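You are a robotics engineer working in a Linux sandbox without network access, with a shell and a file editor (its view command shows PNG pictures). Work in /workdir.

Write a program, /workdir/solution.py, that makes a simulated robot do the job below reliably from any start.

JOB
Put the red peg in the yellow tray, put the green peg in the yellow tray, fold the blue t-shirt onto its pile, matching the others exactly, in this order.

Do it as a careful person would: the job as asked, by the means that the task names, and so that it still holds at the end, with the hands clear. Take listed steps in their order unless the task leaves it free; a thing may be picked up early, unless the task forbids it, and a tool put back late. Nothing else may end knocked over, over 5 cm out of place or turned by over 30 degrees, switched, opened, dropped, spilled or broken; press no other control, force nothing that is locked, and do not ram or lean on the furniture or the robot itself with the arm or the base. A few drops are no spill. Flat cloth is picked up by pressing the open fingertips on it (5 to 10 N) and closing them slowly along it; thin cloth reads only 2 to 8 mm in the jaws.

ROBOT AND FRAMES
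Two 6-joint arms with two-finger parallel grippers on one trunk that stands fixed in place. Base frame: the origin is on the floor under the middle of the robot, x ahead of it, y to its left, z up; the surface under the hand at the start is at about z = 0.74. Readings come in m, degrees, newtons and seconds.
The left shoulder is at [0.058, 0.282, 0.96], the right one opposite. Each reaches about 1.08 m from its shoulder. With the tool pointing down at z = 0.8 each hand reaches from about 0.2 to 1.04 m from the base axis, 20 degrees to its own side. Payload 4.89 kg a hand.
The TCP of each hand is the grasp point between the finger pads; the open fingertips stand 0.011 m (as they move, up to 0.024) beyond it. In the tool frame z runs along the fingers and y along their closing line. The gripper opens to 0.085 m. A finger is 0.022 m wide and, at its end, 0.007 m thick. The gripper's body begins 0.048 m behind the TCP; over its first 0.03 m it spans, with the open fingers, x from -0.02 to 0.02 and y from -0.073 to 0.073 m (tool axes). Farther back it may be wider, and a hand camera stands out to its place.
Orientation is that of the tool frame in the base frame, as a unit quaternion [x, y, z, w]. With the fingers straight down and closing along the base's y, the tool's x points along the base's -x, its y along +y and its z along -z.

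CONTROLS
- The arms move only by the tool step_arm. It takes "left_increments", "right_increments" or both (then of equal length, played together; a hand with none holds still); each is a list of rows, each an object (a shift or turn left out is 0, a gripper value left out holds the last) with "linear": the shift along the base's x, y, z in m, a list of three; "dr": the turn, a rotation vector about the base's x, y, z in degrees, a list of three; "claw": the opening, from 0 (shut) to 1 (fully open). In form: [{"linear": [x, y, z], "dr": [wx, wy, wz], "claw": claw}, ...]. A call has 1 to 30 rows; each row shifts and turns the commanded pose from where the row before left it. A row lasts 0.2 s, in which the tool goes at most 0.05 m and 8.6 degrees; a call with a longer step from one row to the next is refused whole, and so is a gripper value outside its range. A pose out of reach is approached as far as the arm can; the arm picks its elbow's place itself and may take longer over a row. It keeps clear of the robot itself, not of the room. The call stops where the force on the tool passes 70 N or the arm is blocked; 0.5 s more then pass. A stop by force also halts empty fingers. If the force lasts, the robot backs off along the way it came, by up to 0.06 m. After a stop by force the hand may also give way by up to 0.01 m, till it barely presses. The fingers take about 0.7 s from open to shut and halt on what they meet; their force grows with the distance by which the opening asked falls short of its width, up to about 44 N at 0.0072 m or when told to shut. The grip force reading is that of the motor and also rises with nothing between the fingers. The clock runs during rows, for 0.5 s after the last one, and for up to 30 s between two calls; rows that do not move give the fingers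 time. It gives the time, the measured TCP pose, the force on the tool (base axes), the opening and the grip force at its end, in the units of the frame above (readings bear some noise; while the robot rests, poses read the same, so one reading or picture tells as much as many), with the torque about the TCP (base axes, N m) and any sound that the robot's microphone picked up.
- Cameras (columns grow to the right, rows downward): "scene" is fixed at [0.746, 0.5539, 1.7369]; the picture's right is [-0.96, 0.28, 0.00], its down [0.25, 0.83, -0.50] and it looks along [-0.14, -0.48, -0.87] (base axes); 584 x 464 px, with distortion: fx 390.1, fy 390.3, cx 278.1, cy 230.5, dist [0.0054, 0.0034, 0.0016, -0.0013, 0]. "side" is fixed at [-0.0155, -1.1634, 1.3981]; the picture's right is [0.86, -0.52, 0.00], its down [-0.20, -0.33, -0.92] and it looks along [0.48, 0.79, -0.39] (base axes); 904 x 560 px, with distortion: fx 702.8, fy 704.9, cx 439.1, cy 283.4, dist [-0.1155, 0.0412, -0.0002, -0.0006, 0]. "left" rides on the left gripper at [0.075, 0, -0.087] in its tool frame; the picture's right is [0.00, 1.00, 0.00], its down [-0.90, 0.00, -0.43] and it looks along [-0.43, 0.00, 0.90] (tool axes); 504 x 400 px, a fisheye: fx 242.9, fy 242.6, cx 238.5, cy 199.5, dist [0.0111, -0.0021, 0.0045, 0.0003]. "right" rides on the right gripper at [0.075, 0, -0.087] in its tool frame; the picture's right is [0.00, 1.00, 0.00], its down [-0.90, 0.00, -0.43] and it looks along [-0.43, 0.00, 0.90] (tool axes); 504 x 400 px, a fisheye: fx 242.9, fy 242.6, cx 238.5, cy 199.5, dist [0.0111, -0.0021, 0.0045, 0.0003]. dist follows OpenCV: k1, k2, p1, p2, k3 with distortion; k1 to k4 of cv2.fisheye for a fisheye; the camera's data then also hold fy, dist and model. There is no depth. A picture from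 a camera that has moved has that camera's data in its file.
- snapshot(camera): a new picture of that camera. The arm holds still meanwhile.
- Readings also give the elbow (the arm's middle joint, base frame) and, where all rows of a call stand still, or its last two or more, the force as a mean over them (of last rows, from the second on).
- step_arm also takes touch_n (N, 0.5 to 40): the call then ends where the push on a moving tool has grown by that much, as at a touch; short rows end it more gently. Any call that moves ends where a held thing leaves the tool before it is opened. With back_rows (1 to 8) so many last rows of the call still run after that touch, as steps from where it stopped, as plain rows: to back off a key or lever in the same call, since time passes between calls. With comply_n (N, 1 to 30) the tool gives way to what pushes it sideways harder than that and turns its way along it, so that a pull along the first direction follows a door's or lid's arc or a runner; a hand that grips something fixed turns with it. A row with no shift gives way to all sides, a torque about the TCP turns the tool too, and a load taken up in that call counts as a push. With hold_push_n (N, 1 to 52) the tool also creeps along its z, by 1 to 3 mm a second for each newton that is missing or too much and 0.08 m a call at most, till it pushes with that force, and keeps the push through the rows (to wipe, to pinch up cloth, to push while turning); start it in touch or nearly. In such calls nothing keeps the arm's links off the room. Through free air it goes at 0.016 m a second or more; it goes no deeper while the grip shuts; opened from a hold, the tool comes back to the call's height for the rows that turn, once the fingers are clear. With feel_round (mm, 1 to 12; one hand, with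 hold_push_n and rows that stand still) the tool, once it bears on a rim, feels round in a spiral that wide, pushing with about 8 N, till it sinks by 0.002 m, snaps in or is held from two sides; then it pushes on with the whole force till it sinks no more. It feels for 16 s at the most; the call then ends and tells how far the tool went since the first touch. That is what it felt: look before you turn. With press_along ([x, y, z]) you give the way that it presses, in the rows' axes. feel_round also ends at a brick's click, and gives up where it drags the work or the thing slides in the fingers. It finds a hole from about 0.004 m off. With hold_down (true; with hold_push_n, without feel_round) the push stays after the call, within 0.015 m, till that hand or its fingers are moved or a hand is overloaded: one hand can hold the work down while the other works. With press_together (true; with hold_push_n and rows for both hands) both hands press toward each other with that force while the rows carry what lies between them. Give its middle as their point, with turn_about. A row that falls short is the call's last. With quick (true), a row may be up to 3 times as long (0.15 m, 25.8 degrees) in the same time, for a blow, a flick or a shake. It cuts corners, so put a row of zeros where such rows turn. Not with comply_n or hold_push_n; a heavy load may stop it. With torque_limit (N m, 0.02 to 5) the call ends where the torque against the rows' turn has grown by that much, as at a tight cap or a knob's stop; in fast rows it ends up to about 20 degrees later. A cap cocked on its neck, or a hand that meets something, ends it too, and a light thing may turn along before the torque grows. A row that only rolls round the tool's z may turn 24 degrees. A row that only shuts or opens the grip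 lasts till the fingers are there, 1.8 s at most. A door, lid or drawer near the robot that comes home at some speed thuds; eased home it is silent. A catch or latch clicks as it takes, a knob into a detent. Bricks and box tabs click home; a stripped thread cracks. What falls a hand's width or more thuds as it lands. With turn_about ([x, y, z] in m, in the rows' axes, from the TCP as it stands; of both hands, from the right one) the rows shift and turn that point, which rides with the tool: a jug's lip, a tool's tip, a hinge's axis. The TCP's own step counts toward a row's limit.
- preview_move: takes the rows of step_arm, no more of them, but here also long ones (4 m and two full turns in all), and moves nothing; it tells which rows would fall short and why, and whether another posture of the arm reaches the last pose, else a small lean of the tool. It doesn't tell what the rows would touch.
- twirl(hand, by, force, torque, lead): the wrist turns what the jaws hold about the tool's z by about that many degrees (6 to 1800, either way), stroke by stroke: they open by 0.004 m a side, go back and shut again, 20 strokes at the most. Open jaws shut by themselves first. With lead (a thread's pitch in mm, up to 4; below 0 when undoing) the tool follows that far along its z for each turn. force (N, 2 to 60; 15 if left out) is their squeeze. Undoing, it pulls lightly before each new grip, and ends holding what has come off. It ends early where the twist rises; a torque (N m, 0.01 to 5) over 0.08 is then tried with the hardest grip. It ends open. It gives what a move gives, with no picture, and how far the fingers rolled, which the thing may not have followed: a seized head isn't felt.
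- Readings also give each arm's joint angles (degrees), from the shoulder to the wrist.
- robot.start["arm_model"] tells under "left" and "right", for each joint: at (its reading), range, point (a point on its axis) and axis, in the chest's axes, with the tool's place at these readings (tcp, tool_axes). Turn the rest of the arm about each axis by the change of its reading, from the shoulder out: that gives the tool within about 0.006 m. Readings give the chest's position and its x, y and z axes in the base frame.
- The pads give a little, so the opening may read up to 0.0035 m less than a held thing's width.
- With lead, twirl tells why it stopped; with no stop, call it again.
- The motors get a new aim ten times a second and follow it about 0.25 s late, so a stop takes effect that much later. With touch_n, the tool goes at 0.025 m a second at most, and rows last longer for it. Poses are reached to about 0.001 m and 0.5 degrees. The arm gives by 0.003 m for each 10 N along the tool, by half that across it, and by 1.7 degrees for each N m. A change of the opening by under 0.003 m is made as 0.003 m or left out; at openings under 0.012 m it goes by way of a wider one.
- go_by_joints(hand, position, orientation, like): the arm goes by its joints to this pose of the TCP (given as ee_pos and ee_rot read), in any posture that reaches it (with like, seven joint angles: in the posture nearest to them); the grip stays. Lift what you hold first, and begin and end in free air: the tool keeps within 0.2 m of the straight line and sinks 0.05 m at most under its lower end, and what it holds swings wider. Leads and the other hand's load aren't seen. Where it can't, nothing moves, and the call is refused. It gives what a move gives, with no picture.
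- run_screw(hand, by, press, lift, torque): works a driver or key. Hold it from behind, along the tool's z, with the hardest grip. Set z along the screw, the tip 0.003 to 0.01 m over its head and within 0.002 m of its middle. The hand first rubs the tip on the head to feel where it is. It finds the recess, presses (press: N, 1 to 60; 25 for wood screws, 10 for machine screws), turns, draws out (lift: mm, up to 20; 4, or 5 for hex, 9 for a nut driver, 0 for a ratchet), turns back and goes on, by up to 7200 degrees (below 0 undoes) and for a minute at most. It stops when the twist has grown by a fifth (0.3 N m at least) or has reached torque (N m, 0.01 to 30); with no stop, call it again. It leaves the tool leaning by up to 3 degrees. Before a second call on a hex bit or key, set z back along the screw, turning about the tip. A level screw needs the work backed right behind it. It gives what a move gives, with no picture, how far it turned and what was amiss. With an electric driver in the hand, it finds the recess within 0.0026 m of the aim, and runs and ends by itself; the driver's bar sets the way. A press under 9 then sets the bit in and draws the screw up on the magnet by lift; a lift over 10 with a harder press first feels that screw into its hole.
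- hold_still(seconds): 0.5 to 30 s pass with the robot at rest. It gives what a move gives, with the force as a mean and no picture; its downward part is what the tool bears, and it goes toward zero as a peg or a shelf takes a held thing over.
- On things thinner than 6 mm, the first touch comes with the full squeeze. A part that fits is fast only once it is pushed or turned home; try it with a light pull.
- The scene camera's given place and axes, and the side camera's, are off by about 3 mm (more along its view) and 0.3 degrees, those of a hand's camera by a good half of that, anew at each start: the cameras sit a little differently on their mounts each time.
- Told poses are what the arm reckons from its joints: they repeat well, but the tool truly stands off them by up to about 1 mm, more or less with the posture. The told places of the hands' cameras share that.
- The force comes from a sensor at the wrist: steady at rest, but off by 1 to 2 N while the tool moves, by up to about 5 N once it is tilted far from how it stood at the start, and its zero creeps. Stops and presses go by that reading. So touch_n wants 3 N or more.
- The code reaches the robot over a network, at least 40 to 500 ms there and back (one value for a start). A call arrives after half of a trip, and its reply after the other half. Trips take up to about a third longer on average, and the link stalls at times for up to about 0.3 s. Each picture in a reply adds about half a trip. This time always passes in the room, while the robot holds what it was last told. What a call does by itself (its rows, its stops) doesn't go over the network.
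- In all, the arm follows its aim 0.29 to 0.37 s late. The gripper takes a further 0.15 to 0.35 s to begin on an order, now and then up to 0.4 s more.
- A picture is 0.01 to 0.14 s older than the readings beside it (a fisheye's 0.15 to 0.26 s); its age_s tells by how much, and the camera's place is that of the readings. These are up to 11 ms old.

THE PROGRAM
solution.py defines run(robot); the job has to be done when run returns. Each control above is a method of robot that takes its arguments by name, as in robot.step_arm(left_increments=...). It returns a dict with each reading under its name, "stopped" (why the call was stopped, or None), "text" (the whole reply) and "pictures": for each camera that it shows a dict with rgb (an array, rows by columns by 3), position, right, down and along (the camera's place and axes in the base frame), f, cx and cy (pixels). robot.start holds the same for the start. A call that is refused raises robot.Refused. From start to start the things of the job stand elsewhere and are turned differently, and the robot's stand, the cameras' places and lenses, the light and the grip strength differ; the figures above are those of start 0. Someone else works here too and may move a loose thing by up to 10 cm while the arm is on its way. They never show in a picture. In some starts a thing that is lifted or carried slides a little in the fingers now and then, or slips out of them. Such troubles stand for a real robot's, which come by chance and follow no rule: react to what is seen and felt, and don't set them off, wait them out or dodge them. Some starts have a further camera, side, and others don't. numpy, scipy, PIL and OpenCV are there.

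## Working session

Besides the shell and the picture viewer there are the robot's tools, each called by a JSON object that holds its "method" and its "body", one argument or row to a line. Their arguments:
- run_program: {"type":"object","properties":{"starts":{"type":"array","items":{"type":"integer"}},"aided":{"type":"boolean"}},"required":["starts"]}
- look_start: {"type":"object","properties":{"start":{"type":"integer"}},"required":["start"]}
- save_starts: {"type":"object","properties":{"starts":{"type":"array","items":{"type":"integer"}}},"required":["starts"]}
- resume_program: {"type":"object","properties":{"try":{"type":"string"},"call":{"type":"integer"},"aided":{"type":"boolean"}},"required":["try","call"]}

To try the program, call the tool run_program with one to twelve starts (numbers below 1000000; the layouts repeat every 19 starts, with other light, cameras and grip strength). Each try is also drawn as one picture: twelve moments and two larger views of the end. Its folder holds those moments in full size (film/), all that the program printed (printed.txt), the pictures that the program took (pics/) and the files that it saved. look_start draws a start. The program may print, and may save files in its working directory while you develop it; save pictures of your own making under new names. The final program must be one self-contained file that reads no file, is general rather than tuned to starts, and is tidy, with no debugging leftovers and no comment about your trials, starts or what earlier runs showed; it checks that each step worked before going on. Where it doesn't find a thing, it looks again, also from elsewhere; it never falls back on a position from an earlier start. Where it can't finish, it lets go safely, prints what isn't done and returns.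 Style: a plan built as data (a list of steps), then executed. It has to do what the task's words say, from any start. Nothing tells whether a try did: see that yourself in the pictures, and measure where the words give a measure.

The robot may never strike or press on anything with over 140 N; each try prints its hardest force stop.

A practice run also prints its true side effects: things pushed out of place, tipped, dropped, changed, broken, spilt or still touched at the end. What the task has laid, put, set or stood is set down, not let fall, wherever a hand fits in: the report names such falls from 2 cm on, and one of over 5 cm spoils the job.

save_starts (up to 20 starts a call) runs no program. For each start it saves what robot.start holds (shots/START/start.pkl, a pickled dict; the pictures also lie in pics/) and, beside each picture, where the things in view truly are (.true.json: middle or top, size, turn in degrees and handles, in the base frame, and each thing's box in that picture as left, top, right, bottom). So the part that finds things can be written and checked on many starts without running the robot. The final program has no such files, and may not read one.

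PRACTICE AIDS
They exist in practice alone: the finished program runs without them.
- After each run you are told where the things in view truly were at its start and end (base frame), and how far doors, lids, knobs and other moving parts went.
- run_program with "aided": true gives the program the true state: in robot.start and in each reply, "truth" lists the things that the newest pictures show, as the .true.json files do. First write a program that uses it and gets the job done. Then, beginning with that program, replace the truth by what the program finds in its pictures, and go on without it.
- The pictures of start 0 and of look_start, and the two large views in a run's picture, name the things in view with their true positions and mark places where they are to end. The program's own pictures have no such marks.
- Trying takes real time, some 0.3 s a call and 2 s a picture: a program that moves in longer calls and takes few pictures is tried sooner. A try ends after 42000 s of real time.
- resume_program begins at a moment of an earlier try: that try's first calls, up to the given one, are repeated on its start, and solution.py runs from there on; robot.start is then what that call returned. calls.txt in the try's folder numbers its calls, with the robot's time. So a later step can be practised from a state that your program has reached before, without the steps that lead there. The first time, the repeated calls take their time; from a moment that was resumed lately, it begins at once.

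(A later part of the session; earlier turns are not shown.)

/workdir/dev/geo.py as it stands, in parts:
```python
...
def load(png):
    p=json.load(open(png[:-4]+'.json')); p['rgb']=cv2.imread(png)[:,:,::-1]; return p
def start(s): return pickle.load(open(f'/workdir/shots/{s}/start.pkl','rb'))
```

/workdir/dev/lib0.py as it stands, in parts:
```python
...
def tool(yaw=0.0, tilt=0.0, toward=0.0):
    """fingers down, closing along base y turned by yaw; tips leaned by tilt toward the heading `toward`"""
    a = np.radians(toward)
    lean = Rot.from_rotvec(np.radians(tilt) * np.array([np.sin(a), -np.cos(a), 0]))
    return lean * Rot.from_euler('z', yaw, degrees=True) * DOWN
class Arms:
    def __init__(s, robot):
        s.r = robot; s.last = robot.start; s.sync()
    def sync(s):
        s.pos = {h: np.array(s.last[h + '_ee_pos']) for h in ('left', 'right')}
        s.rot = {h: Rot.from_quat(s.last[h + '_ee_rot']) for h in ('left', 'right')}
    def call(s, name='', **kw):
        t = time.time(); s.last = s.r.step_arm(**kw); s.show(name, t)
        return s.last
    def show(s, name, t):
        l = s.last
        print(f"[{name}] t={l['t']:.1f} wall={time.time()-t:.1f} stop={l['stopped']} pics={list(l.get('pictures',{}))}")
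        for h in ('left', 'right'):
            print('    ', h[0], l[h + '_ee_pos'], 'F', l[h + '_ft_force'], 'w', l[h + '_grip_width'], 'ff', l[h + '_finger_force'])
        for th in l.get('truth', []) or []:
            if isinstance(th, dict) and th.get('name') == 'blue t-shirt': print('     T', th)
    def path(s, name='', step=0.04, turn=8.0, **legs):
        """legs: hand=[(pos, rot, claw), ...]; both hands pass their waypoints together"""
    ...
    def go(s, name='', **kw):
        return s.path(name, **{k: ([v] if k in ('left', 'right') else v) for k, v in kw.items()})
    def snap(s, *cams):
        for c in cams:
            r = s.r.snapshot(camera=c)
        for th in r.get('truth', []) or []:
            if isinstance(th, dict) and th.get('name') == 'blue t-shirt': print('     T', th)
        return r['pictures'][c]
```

```bash
cd /workdir
cat > dev/kin.py <<'E'
def joints(hand, pos, rot):
    """elbow-up joint angles (deg) and the share of the arm's length in use"""
    m = 1.0 if hand == 'left' else -1.0
    R = rot.as_matrix(); z = R[:, 2]
    w = np.asarray(pos) - 0.242 * z - np.array([0.06, 0.42 * m, 0.96])
    r = np.hypot(w[0], w[1])
    head = np.arctan2(w[1], w[0]) + m * np.arcsin(min(0.134 / r, 1))
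    out = np.array([np.cos(head), np.sin(head), 0]); lat = np.array([-out[1], out[0], 0])
    a = np.cross(z, lat); sing = np.linalg.norm(a); a /= sing
    v = w - 0.1 * a; d = np.hypot(v @ out, v[2]); use = d / 0.817
    el = np.arccos(np.clip((d * d - 0.425 ** 2 - 0.392 ** 2) / (2 * 0.425 * 0.392), -1, 1))
    sh = np.arctan2(v @ out, v[2]) - np.arctan2(0.392 * np.sin(el), 0.425 + 0.392 * np.cos(el))
    w1 = sh + el - np.arctan2(-a[2], a @ out)
    w2 = np.arccos(-m * z @ lat)
    w3 = m * np.arctan2(R[:, 1] @ a, -R[:, 0] @ a)
    return np.degrees([-m * head, sh, el, w1, w2, w3]), use
E
cat dev/lib0.py dev/kin.py > tmp/k.py; cat >> tmp/k.py <<'E'
import pickle
np.set_printoptions(precision=1,suppress=True)
for s in (0,7):
    d=pickle.load(open(f'shots/{s}/start.pkl','rb'))
    for h in ('left','right'):
        print(joints(h,d[h+'_ee_pos'],Rot.from_quat(d[h+'_ee_rot'])), d[h+'_joint angles'])
print(joints('left',[0.5669, 0.2002, 1.4093],tool(0)))
E
python3 tmp/k.py
```

```text
(array([  0.9,   5.8,  96.8, 102.6,  89.7,  -1.1]), np.float64(0.664581107103864)) [0.9, 5.8, 0.0, 96.8, 102.6, 89.7, 1.1]
(array([ 18.7,  12.7,  97.2, 109.9,  90. , -18.7]), np.float64(0.6619368909866596)) [18.7, 12.6, 0.0, 97.2, 109.9, 90.0, 18.7]
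(array([-45.3, -12.7, 122.9, 110.2,  90. ,  45.3]), np.float64(0.4794644018362625)) [-45.3, -12.7, 0.0, 122.9, 110.2, 90.0, -45.3]
(array([  0.4,   4.5, 104.8, 109.3,  90. ,  -0.4]), np.float64(0.611065003832816)) [0.4, 4.5, 0.0, 104.8, 109.3, 90.0, 0.4]
(array([ 9.4, 32.2,  0. , 32.2, 90. , -9.4]), np.float64(1.0003811417156168))
```

```bash
cd /workdir; sed -i 's/w3 = m \* np.arctan2/w3 = -m * np.arctan2/' dev/kin.py
python3 - <<'E'
s=open('/workdir/dev/lib0.py').read()
s=s.replace("class Arms:","def log(*a):\n    with open('log.txt','a') as f: print(*a,file=f)\nclass Arms:")
s=s.replace("print(f\"[{name}]","log(f\"[{name}]").replace("print('    ', h[0]","log('    ', h[0]").replace("print('     T', th)","log('     T', th['own_corners'], th['neck'], th['lies_open'], th['top_z'], th['corners'])")
s=s.replace("""        for c in cams:
            r = s.r.snapshot(camera=c)
        for th in""","""        for c in cams:
            r = s.r.snapshot(camera=c)
        s.seen = r; log('   snap', cams, r['t'])
        for th in""")
open('/workdir/dev/lib0.py','w').write(s)
E
cat > dev/e3.py <<'E'
def thing(r, name):
    return [t for t in r['truth'] if t['name'] == name][0]
def dirv(deg): return np.array([np.cos(np.radians(deg)), np.sin(np.radians(deg))])
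def P(xy, z): return np.array([xy[0], xy[1], z])
def run(robot):
    a = Arms(robot)
    sh = thing(robot.start, 'blue t-shirt'); tray = thing(robot.start, 'peg tray')['top']
    X0, YL = tray[0] - 0.48, tray[1] + 1.19
    V = {0.5833: 0, 0.4187: 1, 0.6528: 2, 0.6709: 3, 0.614: 4, 0.6293: 5}[robot.start['left_ee_pos'][0]]
    N = np.array(sh['neck'][:2]); d = np.array(sh['own_corners'][3][:2]) - N
    up = np.degrees(np.arctan2(d[1], d[0])) - 109.7
    at = lambda s, u: N + u * dirv(up) + s * dirv(up + 90)
    sl, sr = [(0.215, -0.075), (0.215, -0.075), (0.215, -0.075), (0.335, -0.165), (0.215, -0.075), (0.215, -0.075)][V], \
             [(-0.143, -0.04), (-0.143, -0.04), (-0.185, -0.06), (-0.15, -0.043), None, (-0.143, -0.04)][V]
    yl = yr = up
    if V == 1: yl, yr = up + 90 - 30, up - 90 + 20
    if V == 4: yl = up + 70
    pl = at(*sl)
    pr = at(*sr) if sr else np.array(sh['own_corners'][0][:2]) + 0.025 * dirv(up + 80)
    span = np.hypot(sl[0] - sr[0], sl[1] - sr[1]) if sr else 0.58
    w0 = 0.47
    def pinch(mode, **h):
        k = lambda f: {n + '_increments': f for n in h}
        if mode == 'a':
            a.path('down', **{n: [(P(p, 0.772),)] for n, p in h.items()})
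            a.call('press', **k([{}] * 3 + [{'claw': 0.3}, {'claw': 0.15}, {'claw': 0.0}]), hold_push_n=7); a.sync()
        else:
            a.path('down', **{n: [(P(p, 0.775),), (P(p, 0.767),), (P(p, 0.7625),)] for n, p in h.items()})
            if mode == 'b': rows = [{'claw': c, 'linear': [0, 0, 0.0004]} for c in (0.38, 0.29, 0.2, 0.11)] + [{'claw': 0.0}]
            if mode == 'c': rows = [{'claw': 0.0}]
            a.call('shut', **k(rows))
    if V == 4:
        a.go('above', left=(P(pl, 0.82), tool(yl), w0), right=(P(pr + [0, -0.2], 0.95), tool(0), 0.35))
        pinch('b', left=pl)
        a.go('aside', left=(P(pl + [0.0, 0.02], 0.78),))
        a.go('above', right=(P(pr, 0.83), tool(-10, 0, 90), 0.35))
        a.snap('right')
        a.go('down', right=(P(pr, 0.785),))
        a.call('press', right_increments=[{}] * 3 + [{'claw': 0.15}, {'claw': 0.0}], hold_push_n=6); a.sync()
    else:
        a.go('above', left=(P(pl, 0.82), tool(yl), w0), right=(P(pr, 0.82), tool(yr), w0))
        a.snap('left', 'right')
        pinch('bbcaac'[V], left=pl, right=pr)
    a.snap('left', 'right')
    half = (span - 0.055) / 2 if V != 1 else span / 2 - 0.01
    def pair(c, z, head, lean=0, toward=0, hf=None):
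        hf = hf or half; v = dirv(head + 90) * hf
        L = (P(np.array(c) + v, z), tool(yl - up + head, lean, toward)); R = (P(np.array(c) - v, z), tool(yr - up + head, lean, toward))
        log('   use', joints('left', *L[:2])[1].round(2), joints('right', *R[:2])[1].round(2))
        return L, R
    def move(name, *wps, **kw):
        a.path(name, left=[w[0] for w in wps], right=[w[1] for w in wps], **kw)
    mid = (pl + pr) / 2
    if V == 4:
        up = 0; yl = 90; yr = -10
        move('lift', ((P(pl, 0.9),), (P(pr + [0, -0.05], 0.92),)), pair([0.55, 0.05], 1.15, 0, hf=0.22), pair([X0 - 0.05, 0.1], 1.38, 0, 20, hf=0.28), step=0.05)
        a.snap('scene', 'side')
        move('lay', pair([X0 - 0.05, 0.1], 1.15, 0, 20, hf=0.28), pair([X0 + 0.2, 0.1], 0.9, 0, 20, hf=0.28), pair([X0 + 0.52, 0.1], 0.78, 0, 20, hf=0.28))
    else:
        c0 = [[0.55, 0.1], [0.55, 0.0], [0.65, -0.1], [0.65, 0.1], 0, [0.55, 0.1]][V]
        move('lift', pair(mid - 0.1 * dirv(up), 0.95, up), pair(c0, 1.5, 0, 50), step=0.05)
        a.snap('scene', 'side', 'left')
        if V in (0, 1, 2, 3):
            z = lambda dx, dz: {'linear': [dx, 0, dz]}
            rows = [z(0, -0.14), z(0, 0), z(0, 0.14), z(0, 0)] * 2 if V % 2 == 0 else [z(0.1, 0), z(-0.1, 0)] * 2 + [z(0, 0)] * 3
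            a.call('shake', left_increments=rows, right_increments=rows, quick=True)
            a.snap('scene', 'side')
        if V == 0:
            move('lay', pair([X0 + 0.22, 0.36], 1.5, -70, 50, 0), pair([X0 + 0.22, 0.36], 1.43, -70, 50, 0), pair([X0 + 0.42, -0.17], 0.85, -70, 20, -30), pair([X0 + 0.43, -0.2], 0.775, -70, 20, -30))
        if V == 1:
            move('lay', pair([X0 - 0.04, 0.0], 1.5, 0, 50), pair([X0 - 0.04, 0.0], 1.25, 0, 20), pair([X0 + 0.35, 0.0], 0.95, 0, 20), pair([X0 + 0.66, 0.0], 0.775, 0, 35))
        if V == 2:
            move('lay', pair([X0 + 0.2, -0.2], 1.5, -70, 60, -10), pair([X0 + 0.2, -0.2], 1.43, -70, 60, -10), pair([X0 + 0.2, 0.3], 0.85, -85, 20, 30), pair([X0 + 0.2, 0.36], 0.775, -85, 20, 30))
        if V == 3:
            move('lay', pair([0.9, 0.05], 1.5, 0, 70), pair([0.93, 0.05], 1.42, 0, 70), pair([X0 + 0.1, 0.05], 0.82, 0, 30), pair([X0 + 0.05, 0.05], 0.775, 0, 30))
        if V == 5:
            z = lambda dx, dz: {'linear': [dx, 0, dz]}
            rows = [z(0.15, 0)] * 2
            a.call('swing', left_increments=rows, right_increments=rows, quick=True)
            for k in range(12): a.snap('side')
            a.sync()
            move('back', pair([0.35, 0.1], 1.45, 0, 50))
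            rows = [z(0.14, -0.03)] * 3 + [z(0, -0.12), z(-0.05, -0.14), z(-0.08, -0.12), z(-0.08, -0.12), z(-0.08, -0.06), z(-0.08, -0.02)]
            a.call('fling', left_increments=rows, right_increments=rows, quick=True); a.sync()
    a.snap('scene', 'side')
    a.call('open', left_increments=[{'claw': 0.5}], right_increments=[{'claw': 0.5}])
    a.path('up', left=[(a.pos['left'] + [0, 0, 0.1], None, 1.0), ([0.62, 0.3, 1.25], tool(0))], right=[(a.pos['right'] + [0, 0, 0.1], None, 1.0), ([0.62, -0.15, 1.25], tool(0))], step=0.05)
    a.snap('left', 'right', 'scene', 'side')
E
cat > dev/dry.py <<'E'
"""dry run: a fake robot that only integrates the rows and checks reach"""
import sys, pickle, json, numpy as np, importlib.util, os
from scipy.spatial.transform import Rotation as Rot
src=open('/workdir/solution.py').read(); os.chdir('/workdir/tmp'); G={}; exec(src,G)
class Fake:
    class Refused(Exception): pass
    def __init__(s,k):
        s.start=pickle.load(open(f'/workdir/shots/{k}/start.pkl','rb')); tr={}
        for c in ('scene','side','left','right'):
            for t in json.load(open(f'/workdir/shots/{k}/pics/000_{c}.true.json'))['things']: tr[(t['name'],t.get('centre',[0])[-1])]=t
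        s.start['truth']=list(tr.values()); s.s=dict(s.start); s.n=0
    def step_arm(s,**kw):
        r=dict(s.s); k=3 if kw.get('quick') else 1; msg=''
        for h in ('left','right'):
            p=np.array(r[h+'_ee_pos']); q=Rot.from_quat(r[h+'_ee_rot']); rows=kw.get(h+'_increments',[]); worst=0; J=[]
            for row in rows:
                l=np.array(row.get('linear',[0,0,0])); d=np.array(row.get('dr',[0,0,0]))
                assert np.linalg.norm(l)<=0.05*k+1e-9 and np.linalg.norm(d)<=8.6*k+1e-9,(l,d)
                p=p+l; q=Rot.from_rotvec(np.radians(d))*q; j,u=G['joints'](h,p,q); worst=max(worst,u); J.append(j)
            r[h+'_ee_pos']=p.tolist(); r[h+'_ee_rot']=q.as_quat().tolist()
            if rows:
                n=len(rows); J=np.array(J); lo=np.array([-170,-95,2,-66,15,-170]); hi=np.array([170,112,160,273,165,170])
                if worst>0.985 or (J<lo).any() or (J>hi).any(): msg+=f' {h} use {worst:.2f} {J.min(0).round()} {J.max(0).round()}'
        r['t']+=0.2*n+0.7; s.n+=1
        if msg: print('  call',s.n,msg)
        s.s=r; return r
    def snapshot(s,camera): s.s['t']+=0.15; s.n+=1; return s.s
    def hold_still(s,seconds): s.s['t']+=seconds; s.n+=1; return s.s
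for k in sys.argv[1:]:
    f=Fake(int(k)); print('start',k); G['run'](f); print('  t',round(f.s['t'],1))
E
cat dev/lib0.py dev/kin.py dev/e3.py > solution.py; python3 dev/dry.py 0 7 14 9 4 12
```

```text
start 0
  call 15  right use 1.12 [ 22.   7.   0.  67. 106.  34.] [ 69.  47. 118. 147. 136. 130.]
  call 16  left use 0.99 [ 23.  56.  19. 119.  88. -46.] [ 27.  80.  50. 128.  90. -43.]
  call 19  left use 0.99 [ 27.  80.  19. 119.  89. -43.] [ 27.  80.  19. 119.  89. -43.]
  call 20  left use 1.00 [ -1.  11.  11.  73.  89. -43.] [ 27.  77.  67. 115.  91.  -1.]
  t 27.1
start 7
  t 28.1
start 14
  call 15  left use 1.10 [  3.  21.   0.  95.  98. -83.] [ 34.  54.  85. 143. 113.  11.]
  t 26.3
start 9
  call 15  right use 0.99 [ 10.   8.  16. 111.  99.   3.] [ 21.  42. 144. 193. 105.  18.]
  call 16  left use 0.20 [  3.  24. 157. 211.  92.   3.] [  3.  33. 160. 223.  92.   3.]
  call 19  left use 0.18 [  3.  33. 160. 223.  92.   3.] [  3.  33. 160. 223.  92.   3.]
  call 20  left use 0.86 [ -1. -16.  62.  73.  90.  -1.] [  3.  13. 160. 203.  92.   3.]
  t 25.1
start 4
  t 26.9
start 12
  call 12  left use 1.01 [ 3.  9.  0. 92. 92.  2.] [  4.  42.  51. 109.  93.   3.] right use 1.08 [ 20.  27.   0.  93. 105.  13.] [ 26.  45.  24.  98. 109.  17.]
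  call 25  right use 1.05 [ 22. -10.   0.  90. 106.  14.] [ 54.  44.  75. 109. 128.  41.]
  call 30  left use 0.86 [ -1. -17.  62.  73.  90.  -1.] [ 11.  46. 164. 258.  99.   7.]
  t 23.4
```

```bash
cd /workdir; python3 - <<'E'
s=open('dev/e3.py').read()
s=s.replace("pair([X0 + 0.22, 0.36], 1.5, -70, 50, 0), pair([X0 + 0.22, 0.36], 1.43, -70, 50, 0), pair([X0 + 0.42, -0.17], 0.85, -70, 20, -30), pair([X0 + 0.43, -0.2], 0.775, -70, 20, -30)","pair([X0 + 0.2, 0.33], 1.47, -65, 65, 35), pair([X0 + 0.2, 0.33], 1.42, -65, 65, 35), pair([X0 + 0.42, -0.15], 0.85, -65, 25, -30), pair([X0 + 0.43, -0.18], 0.775, -65, 25, -30)")
s=s.replace("pair([X0 + 0.2, -0.2], 1.5, -70, 60, -10), pair([X0 + 0.2, -0.2], 1.43, -70, 60, -10)","pair([X0 + 0.18, -0.14], 1.46, -70, 70, -25), pair([X0 + 0.18, -0.14], 1.42, -70, 70, -25)")
s=s.replace("pair([X0 + 0.1, 0.05], 0.82, 0, 30), pair([X0 + 0.05, 0.05], 0.775, 0, 30)","pair([X0 + 0.1, 0.05], 0.82, 0, 10), pair([X0 + 0.05, 0.05], 0.775, 0, 10)")
s=s.replace("[0.65, 0.1], 0, [0.55, 0.1]]","[0.65, 0.1], 0, [0.48, 0.0]]").replace("pair([0.35, 0.1], 1.45, 0, 50)","pair([0.4, 0.0], 1.45, 0, 45)")
s=s.replace("z(-0.05, -0.14), z(-0.08, -0.12), z(-0.08, -0.12), z(-0.08, -0.06), z(-0.08, -0.02)]","z(-0.05, -0.14), z(-0.07, -0.12), z(-0.07, -0.12), z(-0.07, -0.06), z(-0.07, -0.02)]")
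open('dev/e3.py','w').write(s)
E
cat dev/lib0.py dev/kin.py dev/e3.py > solution.py; python3 dev/dry.py 0 14 9 12
```

```text
start 0
  t 27.1
start 14
  t 25.9
start 9
  call 15  right use 0.99 [ 10.   7.  16. 111.  93.   3.] [ 19.  42. 134. 157. 105.  17.]
  t 25.1
start 12
  call 12  left use 0.99 [ 14.   6.  18.  98. 100.   9.] [ 18.  31.  54. 108. 104.  12.] right use 0.99 [ 14.   6.  18.  98. 100.   9.] [ 18.  31.  54. 108. 104.  12.]
  t 22.8
```

{"method": "run_program", "body": {
  "starts": [0,7,14,9,4,12],
  "aided": true
}}

```text
start 0: the program crashed; ended at 3 s after 3 calls; force stops 0; side effects: none; picture: runs/004_start0/film.png
truly, at the start (base frame, m): red peg middle [0.707, 0.401, 0.748], turned 88.0 degrees; peg tray top [0.78, -0.44, 0.744], turned -90.0 degrees; green peg middle [0.77, 0.426, 0.748], turned 123.0 degrees; blue t-shirt middle [0.582, 0.017, 0.749], its own corners (two of the hem, then the upper outer ends) [[0.611, -0.001, 0.767], [0.553, 0.109, 0.75], [0.649, -0.08, 0.771], [0.55, 0.338, 0.741]], the middle of its top edge [0.744, 0.006, 0.742], 43% lying open; folded blue t-shirt middle [0.514, -0.444, 0.769], turned -88.0 degrees; folded blue t-shirt middle [0.532, -0.449, 0.749], turned -91.0 degrees
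truly, at the end (base frame, m): red peg middle [0.707, 0.401, 0.748], turned 88.0 degrees; peg tray top [0.78, -0.44, 0.744], turned -90.0 degrees; green peg middle [0.77, 0.426, 0.748], turned 123.0 degrees; blue t-shirt middle [0.582, 0.017, 0.749], its own corners (two of the hem, then the upper outer ends) [[0.611, -0.001, 0.767], [0.553, 0.109, 0.75], [0.649, -0.08, 0.771], [0.55, 0.338, 0.741]], the middle of its top edge [0.744, 0.006, 0.742], 43% lying open; yellow tray middle [0.78, -0.44, 0.755], turned -90.0 degrees; folded blue t-shirt middle [0.514, -0.444, 0.769], turned -88.0 degrees; folded blue t-shirt middle [0.532, -0.449, 0.749], turned -91.0 degrees
Traceback (most recent call last):
  File "solution.py", line 117, in run
    a.snap('left', 'right')
    ~~~~~~^^^^^^^^^^^^^^^^^
  File "solution.py", line 56, in snap
    s.seen = r; log('   snap', cams, r['t'])
                                     ~^^^^^
KeyError: 't'

start 7: the program crashed; ended at 4 s after 3 calls; force stops 0; side effects: none; picture: runs/004_start7/film.png
truly, at the start (base frame, m): red peg middle [0.708, 0.305, 0.748], turned 26.0 degrees; peg tray top [0.83, -0.54, 0.744], turned -90.0 degrees; green peg middle [0.868, 0.243, 0.748], turned -21.0 degrees; blue t-shirt middle [0.571, -0.107, 0.749], its own corners (two of the hem, then the upper outer ends) [[0.597, -0.13, 0.767], [0.557, -0.012, 0.75], [0.621, -0.214, 0.771], [0.593, 0.215, 0.741]], the middle of its top edge [0.729, -0.145, 0.742], 44% lying open; folded blue t-shirt middle [0.569, -0.564, 0.769], turned -89.0 degrees; folded blue t-shirt middle [0.587, -0.571, 0.749], turned -92.0 degrees
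truly, at the end (base frame, m): red peg middle [0.708, 0.305, 0.748], turned 26.0 degrees; peg tray top [0.83, -0.54, 0.744], turned -90.0 degrees; green peg middle [0.868, 0.243, 0.748], turned -21.0 degrees; blue t-shirt middle [0.571, -0.107, 0.749], its own corners (two of the hem, then the upper outer ends) [[0.597, -0.13, 0.767], [0.557, -0.012, 0.75], [0.621, -0.214, 0.771], [0.593, 0.215, 0.741]], the middle of its top edge [0.729, -0.145, 0.742], 44% lying open; yellow tray middle [0.83, -0.54, 0.755], turned -90.0 degrees; folded blue t-shirt middle [0.569, -0.564, 0.769], turned -89.0 degrees; folded blue t-shirt middle [0.587, -0.571, 0.749], turned -92.0 degrees
Traceback (most recent call last):
  File "solution.py", line 117, in run
    a.snap('left', 'right')
    ~~~~~~^^^^^^^^^^^^^^^^^
  File "solution.py", line 56, in snap
    s.seen = r; log('   snap', cams, r['t'])
                                     ~^^^^^
KeyError: 't'

start 14: the program crashed; ended at 3 s after 3 calls; force stops 0; side effects: none; picture: runs/004_start14/film.png
truly, at the start (base frame, m): red peg middle [0.818, 0.352, 0.748], turned -67.0 degrees; peg tray top [0.93, -0.59, 0.744], turned -90.0 degrees; green peg middle [0.791, 0.211, 0.748], turned 152.0 degrees; blue t-shirt middle [0.671, -0.157, 0.749], its own corners (two of the hem, then the upper outer ends) [[0.697, -0.18, 0.767], [0.657, -0.062, 0.75], [0.721, -0.264, 0.771], [0.693, 0.165, 0.741]], the middle of its top edge [0.829, -0.195, 0.742], 44% lying open; folded blue t-shirt middle [0.664, -0.576, 0.769], turned -88.0 degrees; folded blue t-shirt middle [0.682, -0.582, 0.749], turned -91.0 degrees
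truly, at the end (base frame, m): red peg middle [0.818, 0.352, 0.748], turned -67.0 degrees; peg tray top [0.93, -0.59, 0.744], turned -90.0 degrees; green peg middle [0.791, 0.211, 0.748], turned 152.0 degrees; blue t-shirt middle [0.671, -0.157, 0.749], its own corners (two of the hem, then the upper outer ends) [[0.697, -0.18, 0.767], [0.657, -0.062, 0.75], [0.721, -0.264, 0.771], [0.693, 0.165, 0.741]], the middle of its top edge [0.829, -0.195, 0.742], 44% lying open; folded blue t-shirt middle [0.664, -0.576, 0.769], turned -88.0 degrees; folded blue t-shirt middle [0.682, -0.582, 0.749], turned -91.0 degrees; yellow tray middle [0.93, -0.59, 0.755], turned -90.0 degrees
Traceback (most recent call last):
  File "solution.py", line 117, in run
    a.snap('left', 'right')
    ~~~~~~^^^^^^^^^^^^^^^^^
  File "solution.py", line 56, in snap
    s.seen = r; log('   snap', cams, r['t'])
                                     ~^^^^^
KeyError: 't'

start 9: the program crashed; ended at 3 s after 3 calls; force stops 0; side effects: none; picture: runs/004_start9/film.png
truly, at the start (base frame, m): red peg middle [0.679, 0.383, 0.748], turned 59.0 degrees; peg tray top [0.83, -0.49, 0.744], turned -90.0 degrees; green peg middle [0.528, 0.368, 0.748], turned 20.0 degrees; blue t-shirt middle [0.555, -0.041, 0.749], its own corners (two of the hem, then the upper outer ends) [[0.582, -0.063, 0.767], [0.537, 0.054, 0.75], [0.61, -0.146, 0.771], [0.562, 0.282, 0.741]], the middle of its top edge [0.715, -0.071, 0.742], 44% lying open; folded blue t-shirt middle [0.56, -0.519, 0.769], turned -87.0 degrees; folded blue t-shirt middle [0.577, -0.522, 0.749], turned -89.0 degrees; yellow tray middle [0.83, -0.49, 0.755], turned -90.0 degrees
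truly, at the end (base frame, m): red peg middle [0.679, 0.383, 0.748], turned 59.0 degrees; peg tray top [0.83, -0.49, 0.744], turned -90.0 degrees; green peg middle [0.528, 0.368, 0.748], turned 20.0 degrees; blue t-shirt middle [0.555, -0.041, 0.749], its own corners (two of the hem, then the upper outer ends) [[0.582, -0.063, 0.767], [0.537, 0.054, 0.75], [0.61, -0.146, 0.771], [0.562, 0.282, 0.741]], the middle of its top edge [0.715, -0.071, 0.742], 44% lying open; yellow tray middle [0.83, -0.49, 0.755], turned -90.0 degrees; folded blue t-shirt middle [0.56, -0.519, 0.769], turned -87.0 degrees; folded blue t-shirt middle [0.577, -0.522, 0.749], turned -89.0 degrees
Traceback (most recent call last):
  File "solution.py", line 117, in run
    a.snap('left', 'right')
    ~~~~~~^^^^^^^^^^^^^^^^^
  File "solution.py", line 56, in snap
    s.seen = r; log('   snap', cams, r['t'])
                                     ~^^^^^
KeyError: 't'

start 4: the program crashed; ended at 10 s after 6 calls; force stops 0; side effects: shop shirt is still touched; picture: runs/004_start4/film.png
truly, at the start (base frame, m): red peg middle [0.721, 0.437, 0.748], turned 94.0 degrees; peg tray top [0.88, -0.49, 0.744], turned -90.0 degrees; green peg middle [0.907, 0.302, 0.748], turned -121.0 degrees; blue t-shirt middle [0.64, -0.028, 0.749], its own corners (two of the hem, then the upper outer ends) [[0.663, -0.054, 0.767], [0.637, 0.068, 0.75], [0.677, -0.141, 0.771], [0.698, 0.289, 0.741]], the middle of its top edge [0.793, -0.084, 0.742], 44% lying open; folded blue t-shirt middle [0.611, -0.525, 0.769], turned -91.0 degrees; folded blue t-shirt middle [0.628, -0.534, 0.749], turned -94.0 degrees
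truly, at the end (base frame, m): red peg middle [0.721, 0.437, 0.748], turned 94.0 degrees; peg tray top [0.88, -0.49, 0.744], turned -90.0 degrees; green peg middle [0.907, 0.302, 0.748], turned -121.0 degrees; blue t-shirt middle [0.65, -0.009, 0.749], its own corners (two of the hem, then the upper outer ends) [[0.669, -0.034, 0.767], [0.641, 0.087, 0.75], [0.688, -0.12, 0.771], [0.724, 0.297, 0.741]], the middle of its top edge [0.799, -0.054, 0.742], 43% lying open
Traceback (most recent call last):
  File "solution.py", line 112, in run
    a.snap('right')
    ~~~~~~^^^^^^^^^
  File "solution.py", line 56, in snap
    s.seen = r; log('   snap', cams, r['t'])
                                     ~^^^^^
KeyError: 't'

start 12: the program crashed; ended at 3 s after 3 calls; force stops 0; side effects: none; picture: runs/004_start12/film.png
truly, at the start (base frame, m): red peg middle [0.496, 0.402, 0.748], turned 129.0 degrees; peg tray top [0.78, -0.44, 0.744], turned -90.0 degrees; green peg middle [0.67, 0.395, 0.748], turned 140.0 degrees; blue t-shirt middle [0.521, -0.007, 0.749], its own corners (two of the hem, then the upper outer ends) [[0.547, -0.03, 0.767], [0.507, 0.088, 0.75], [0.571, -0.114, 0.771], [0.543, 0.315, 0.741]], the middle of its top edge [0.679, -0.045, 0.742], 44% lying open; yellow tray middle [0.78, -0.44, 0.755], turned -90.0 degrees; folded blue t-shirt middle [0.508, -0.448, 0.769], turned -90.0 degrees; folded blue t-shirt middle [0.525, -0.456, 0.749], turned -93.0 degrees
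truly, at the end (base frame, m): red peg middle [0.496, 0.402, 0.748], turned 129.0 degrees; peg tray top [0.78, -0.44, 0.744], turned -90.0 degrees; green peg middle [0.67, 0.395, 0.748], turned 140.0 degrees; blue t-shirt middle [0.521, -0.007, 0.749], its own corners (two of the hem, then the upper outer ends) [[0.547, -0.03, 0.767], [0.507, 0.088, 0.75], [0.571, -0.114, 0.771], [0.543, 0.315, 0.741]], the middle of its top edge [0.679, -0.045, 0.742], 44% lying open; yellow tray middle [0.78, -0.44, 0.755], turned -90.0 degrees; folded blue t-shirt middle [0.508, -0.448, 0.769], turned -90.0 degrees; folded blue t-shirt middle [0.525, -0.456, 0.749], turned -93.0 degrees
Traceback (most recent call last):
  File "solution.py", line 117, in run
    a.snap('left', 'right')
    ~~~~~~^^^^^^^^^^^^^^^^^
  File "solution.py", line 56, in snap
    s.seen = r; log('   snap', cams, r['t'])
                                     ~^^^^^
KeyError: 't'
```

```bash
cd /workdir; sed -i "s/log('   snap', cams, r\['t'\])/log('   snap', cams)/" dev/lib0.py; cat dev/lib0.py dev/kin.py dev/e3.py > solution.py; cat runs/004_start4/log.txt | cut -c1-200; ls runs/004_start4
```

```text
[above] t=2.5 wall=9.3 stop=None pics=[]
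     l [0.7384, 0.1367, 0.8195] F [0.3, 0.8, 0.2] w 0.0404 ff 0.0
     r [0.669, -0.2298, 0.9509] F [0.0, 0.1, -0.2] w 0.0304 ff 0.0
     T [[0.663, -0.054, 0.767], [0.637, 0.068, 0.75], [0.677, -0.141, 0.771], [0.698, 0.289, 0.741]] [0.793, -0.084, 0.742] 0.44 0.796 [[0.69, 0.299, 0.741], [0.497, 0.193, 0.751], [0.513, -0.243, 0.7
[down] t=4.0 wall=48.5 stop=None pics=[]
     l [0.7386, 0.1367, 0.7645] F [-1.0, -0.2, 5.9] w 0.0408 ff 0.8
     r [0.669, -0.23, 0.9506] F [-0.2, -0.1, -0.3] w 0.0304 ff 0.1
     T [[0.663, -0.054, 0.767], [0.637, 0.068, 0.75], [0.677, -0.141, 0.771], [0.698, 0.289, 0.741]] [0.793, -0.084, 0.742] 0.44 0.796 [[0.69, 0.299, 0.741], [0.497, 0.193, 0.751], [0.513, -0.243, 0.7
[shut] t=7.2 wall=253.5 stop=None pics=[]
     l [0.7386, 0.1368, 0.7664] F [-0.5, -0.8, 6.8] w 0.0032 ff 38.1
     r [0.669, -0.2299, 0.9506] F [-0.2, -0.4, -0.3] w 0.0304 ff 0.1
     T [[0.663, -0.05, 0.767], [0.638, 0.072, 0.75], [0.678, -0.137, 0.771], [0.724, 0.28, 0.741]] [0.793, -0.076, 0.742] 0.43 0.796 [[0.512, 0.205, 0.748], [0.516, -0.242, 0.772], [0.735, -0.28, 0.75
[aside] t=8.1 wall=50.0 stop=None pics=[]
     l [0.738, 0.1573, 0.781] F [-0.5, -0.7, -0.5] w 0.0032 ff 37.6
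     r [0.6691, -0.2301, 0.9504] F [0.0, 0.0, -0.4] w 0.0304 ff 0.0
     T [[0.669, -0.034, 0.767], [0.641, 0.087, 0.75], [0.688, -0.119, 0.771], [0.724, 0.297, 0.741]] [0.799, -0.054, 0.742] 0.43 0.796 [[0.707, 0.318, 0.742], [0.511, 0.216, 0.748], [0.53, -0.231, 0.7
[above] t=10.0 wall=64.7 stop=None pics=[]
     l [0.7381, 0.1568, 0.7808] F [0.1, -0.9, -0.2] w 0.0032 ff 37.0
     r [0.6696, -0.0298, 0.8299] F [0.0, -0.2, 0.0] w 0.0304 ff 0.1
     T [[0.669, -0.034, 0.767], [0.641, 0.087, 0.75], [0.688, -0.12, 0.771], [0.724, 0.297, 0.741]] [0.799, -0.054, 0.742] 0.43 0.796 [[0.707, 0.318, 0.742], [0.511, 0.216, 0.748], [0.53, -0.231, 0.77
calls.txt
film
film.png
log.txt
pics
printed.txt
solution.py
```

{"method": "run_program", "body": {
  "starts": [0,7,14,9,4,12],
  "aided": true
}}

```text
start 0: the program ran to its end; ended at 26 s after 24 calls; force stops 0; side effects: none; picture: runs/005_start0/film.png
truly, at the start (base frame, m): red peg middle [0.707, 0.401, 0.748], turned 88.0 degrees; peg tray top [0.78, -0.44, 0.744], turned -90.0 degrees; green peg middle [0.77, 0.426, 0.748], turned 123.0 degrees; blue t-shirt middle [0.582, 0.017, 0.749], its own corners (two of the hem, then the upper outer ends) [[0.611, -0.001, 0.767], [0.553, 0.109, 0.75], [0.649, -0.08, 0.771], [0.55, 0.338, 0.741]], the middle of its top edge [0.744, 0.006, 0.742], 43% lying open; folded blue t-shirt middle [0.514, -0.444, 0.769], turned -88.0 degrees; folded blue t-shirt middle [0.532, -0.449, 0.749], turned -91.0 degrees
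truly, at the end (base frame, m): red peg middle [0.706, 0.403, 0.748], turned 88.0 degrees; peg tray top [0.78, -0.44, 0.744], turned -90.0 degrees; green peg middle [0.77, 0.426, 0.748], turned 123.0 degrees; blue t-shirt middle [0.579, 0.211, 0.766], its own corners (two of the hem, then the upper outer ends) [[0.77, 0.304, 0.743], [0.4, 0.152, 0.751], [0.499, 0.074, 0.752], [0.685, 0.234, 0.741]], the middle of its top edge [0.582, 0.125, 0.768], 21% lying open

start 7: the program ran to its end; ended at 31 s after 24 calls; force stops 0; side effects: none; picture: runs/005_start7/film.png
truly, at the start (base frame, m): red peg middle [0.708, 0.305, 0.748], turned 26.0 degrees; peg tray top [0.83, -0.54, 0.744], turned -90.0 degrees; green peg middle [0.868, 0.243, 0.748], turned -21.0 degrees; blue t-shirt middle [0.571, -0.107, 0.749], its own corners (two of the hem, then the upper outer ends) [[0.597, -0.13, 0.767], [0.557, -0.012, 0.75], [0.621, -0.214, 0.771], [0.593, 0.215, 0.741]], the middle of its top edge [0.729, -0.145, 0.742], 44% lying open; folded blue t-shirt middle [0.569, -0.564, 0.769], turned -89.0 degrees; folded blue t-shirt middle [0.587, -0.571, 0.749], turned -92.0 degrees
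truly, at the end (base frame, m): red peg middle [0.708, 0.305, 0.748], turned 26.0 degrees; peg tray top [0.83, -0.54, 0.744], turned -90.0 degrees; green peg middle [0.871, 0.249, 0.748], turned -9.0 degrees; blue t-shirt middle [0.772, -0.001, 0.745], its own corners (two of the hem, then the upper outer ends) [[0.448, 0.271, 0.749], [0.39, -0.194, 0.742], [0.839, -0.285, 0.749], [0.916, 0.235, 0.751]], the middle of its top edge [1.059, -0.035, 0.743], 86% lying open

start 14: the program ran to its end; ended at 29 s after 24 calls; force stops 0; side effects: none; picture: runs/005_start14/film.png
truly, at the start (base frame, m): red peg middle [0.818, 0.352, 0.748], turned -67.0 degrees; peg tray top [0.93, -0.59, 0.744], turned -90.0 degrees; green peg middle [0.791, 0.211, 0.748], turned 152.0 degrees; blue t-shirt middle [0.671, -0.157, 0.749], its own corners (two of the hem, then the upper outer ends) [[0.697, -0.18, 0.767], [0.657, -0.062, 0.75], [0.721, -0.264, 0.771], [0.693, 0.165, 0.741]], the middle of its top edge [0.829, -0.195, 0.742], 44% lying open; folded blue t-shirt middle [0.664, -0.576, 0.769], turned -88.0 degrees; folded blue t-shirt middle [0.682, -0.582, 0.749], turned -91.0 degrees
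truly, at the end (base frame, m): peg tray top [0.93, -0.59, 0.744], turned -90.0 degrees; blue t-shirt middle [0.652, 0.194, 0.75], its own corners (two of the hem, then the upper outer ends) [[0.9, -0.036, 0.742], [0.505, -0.133, 0.742], [0.552, 0.358, 0.745], [0.828, 0.269, 0.771]], the middle of its top edge [0.637, 0.294, 0.748], 61% lying open

start 9: the program ran to its end; ended at 38 s after 24 calls; force stops 0; side effects: none; picture: runs/005_start9/film.png
truly, at the start (base frame, m): red peg middle [0.679, 0.383, 0.748], turned 59.0 degrees; peg tray top [0.83, -0.49, 0.744], turned -90.0 degrees; green peg middle [0.528, 0.368, 0.748], turned 20.0 degrees; blue t-shirt middle [0.555, -0.041, 0.749], its own corners (two of the hem, then the upper outer ends) [[0.582, -0.063, 0.767], [0.537, 0.054, 0.75], [0.61, -0.146, 0.771], [0.562, 0.282, 0.741]], the middle of its top edge [0.715, -0.071, 0.742], 44% lying open; folded blue t-shirt middle [0.56, -0.519, 0.769], turned -87.0 degrees; folded blue t-shirt middle [0.577, -0.522, 0.749], turned -89.0 degrees; yellow tray middle [0.83, -0.49, 0.755], turned -90.0 degrees
truly, at the end (base frame, m): red peg middle [0.679, 0.383, 0.748], turned 59.0 degrees; peg tray top [0.83, -0.49, 0.744], turned -90.0 degrees; green peg middle [0.528, 0.368, 0.748], turned 20.0 degrees; blue t-shirt middle [0.615, 0.025, 0.748], its own corners (two of the hem, then the upper outer ends) [[0.858, 0.311, 0.742], [0.962, -0.119, 0.742], [0.616, -0.214, 0.767], [0.433, 0.285, 0.748]], the middle of its top edge [0.469, -0.056, 0.759], 71% lying open

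start 4: the program ran to its end; ended at 32 s after 22 calls; force stops 0; side effects: none; picture: runs/005_start4/film.png
truly, at the start (base frame, m): red peg middle [0.721, 0.437, 0.748], turned 94.0 degrees; peg tray top [0.88, -0.49, 0.744], turned -90.0 degrees; green peg middle [0.907, 0.302, 0.748], turned -121.0 degrees; blue t-shirt middle [0.64, -0.028, 0.749], its own corners (two of the hem, then the upper outer ends) [[0.663, -0.054, 0.767], [0.637, 0.068, 0.75], [0.677, -0.141, 0.771], [0.698, 0.289, 0.741]], the middle of its top edge [0.793, -0.084, 0.742], 44% lying open; folded blue t-shirt middle [0.611, -0.525, 0.769], turned -91.0 degrees; folded blue t-shirt middle [0.628, -0.534, 0.749], turned -94.0 degrees
truly, at the end (base frame, m): peg tray top [0.88, -0.49, 0.744], turned -90.0 degrees; green peg middle [0.931, 0.306, 0.748], turned -90.0 degrees; blue t-shirt middle [0.71, 0.185, 0.745], its own corners (two of the hem, then the upper outer ends) [[0.922, -0.179, 0.764], [0.46, -0.155, 0.753], [0.401, 0.406, 0.741], [0.802, 0.373, 0.746]], the middle of its top edge [0.767, 0.458, 0.763], 85% lying open

start 12: the program ran to its end; ended at 31 s after 34 calls; force stops 0; side effects: none; picture: runs/005_start12/film.png
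truly, at the start (base frame, m): red peg middle [0.496, 0.402, 0.748], turned 129.0 degrees; peg tray top [0.78, -0.44, 0.744], turned -90.0 degrees; green peg middle [0.67, 0.395, 0.748], turned 140.0 degrees; blue t-shirt middle [0.521, -0.007, 0.749], its own corners (two of the hem, then the upper outer ends) [[0.547, -0.03, 0.767], [0.507, 0.088, 0.75], [0.571, -0.114, 0.771], [0.543, 0.315, 0.741]], the middle of its top edge [0.679, -0.045, 0.742], 44% lying open; yellow tray middle [0.78, -0.44, 0.755], turned -90.0 degrees; folded blue t-shirt middle [0.508, -0.448, 0.769], turned -90.0 degrees; folded blue t-shirt middle [0.525, -0.456, 0.749], turned -93.0 degrees
truly, at the end (base frame, m): red peg middle [0.496, 0.402, 0.748], turned 129.0 degrees; peg tray top [0.78, -0.44, 0.744], turned -90.0 degrees; green peg middle [0.67, 0.395, 0.748], turned 140.0 degrees; blue t-shirt middle [0.657, 0.0, 0.752], its own corners (two of the hem, then the upper outer ends) [[0.654, 0.246, 0.744], [0.588, -0.195, 0.742], [0.679, -0.241, 0.741], [0.616, 0.133, 0.775]], the middle of its top edge [0.574, -0.043, 0.753], 40% lying open
```

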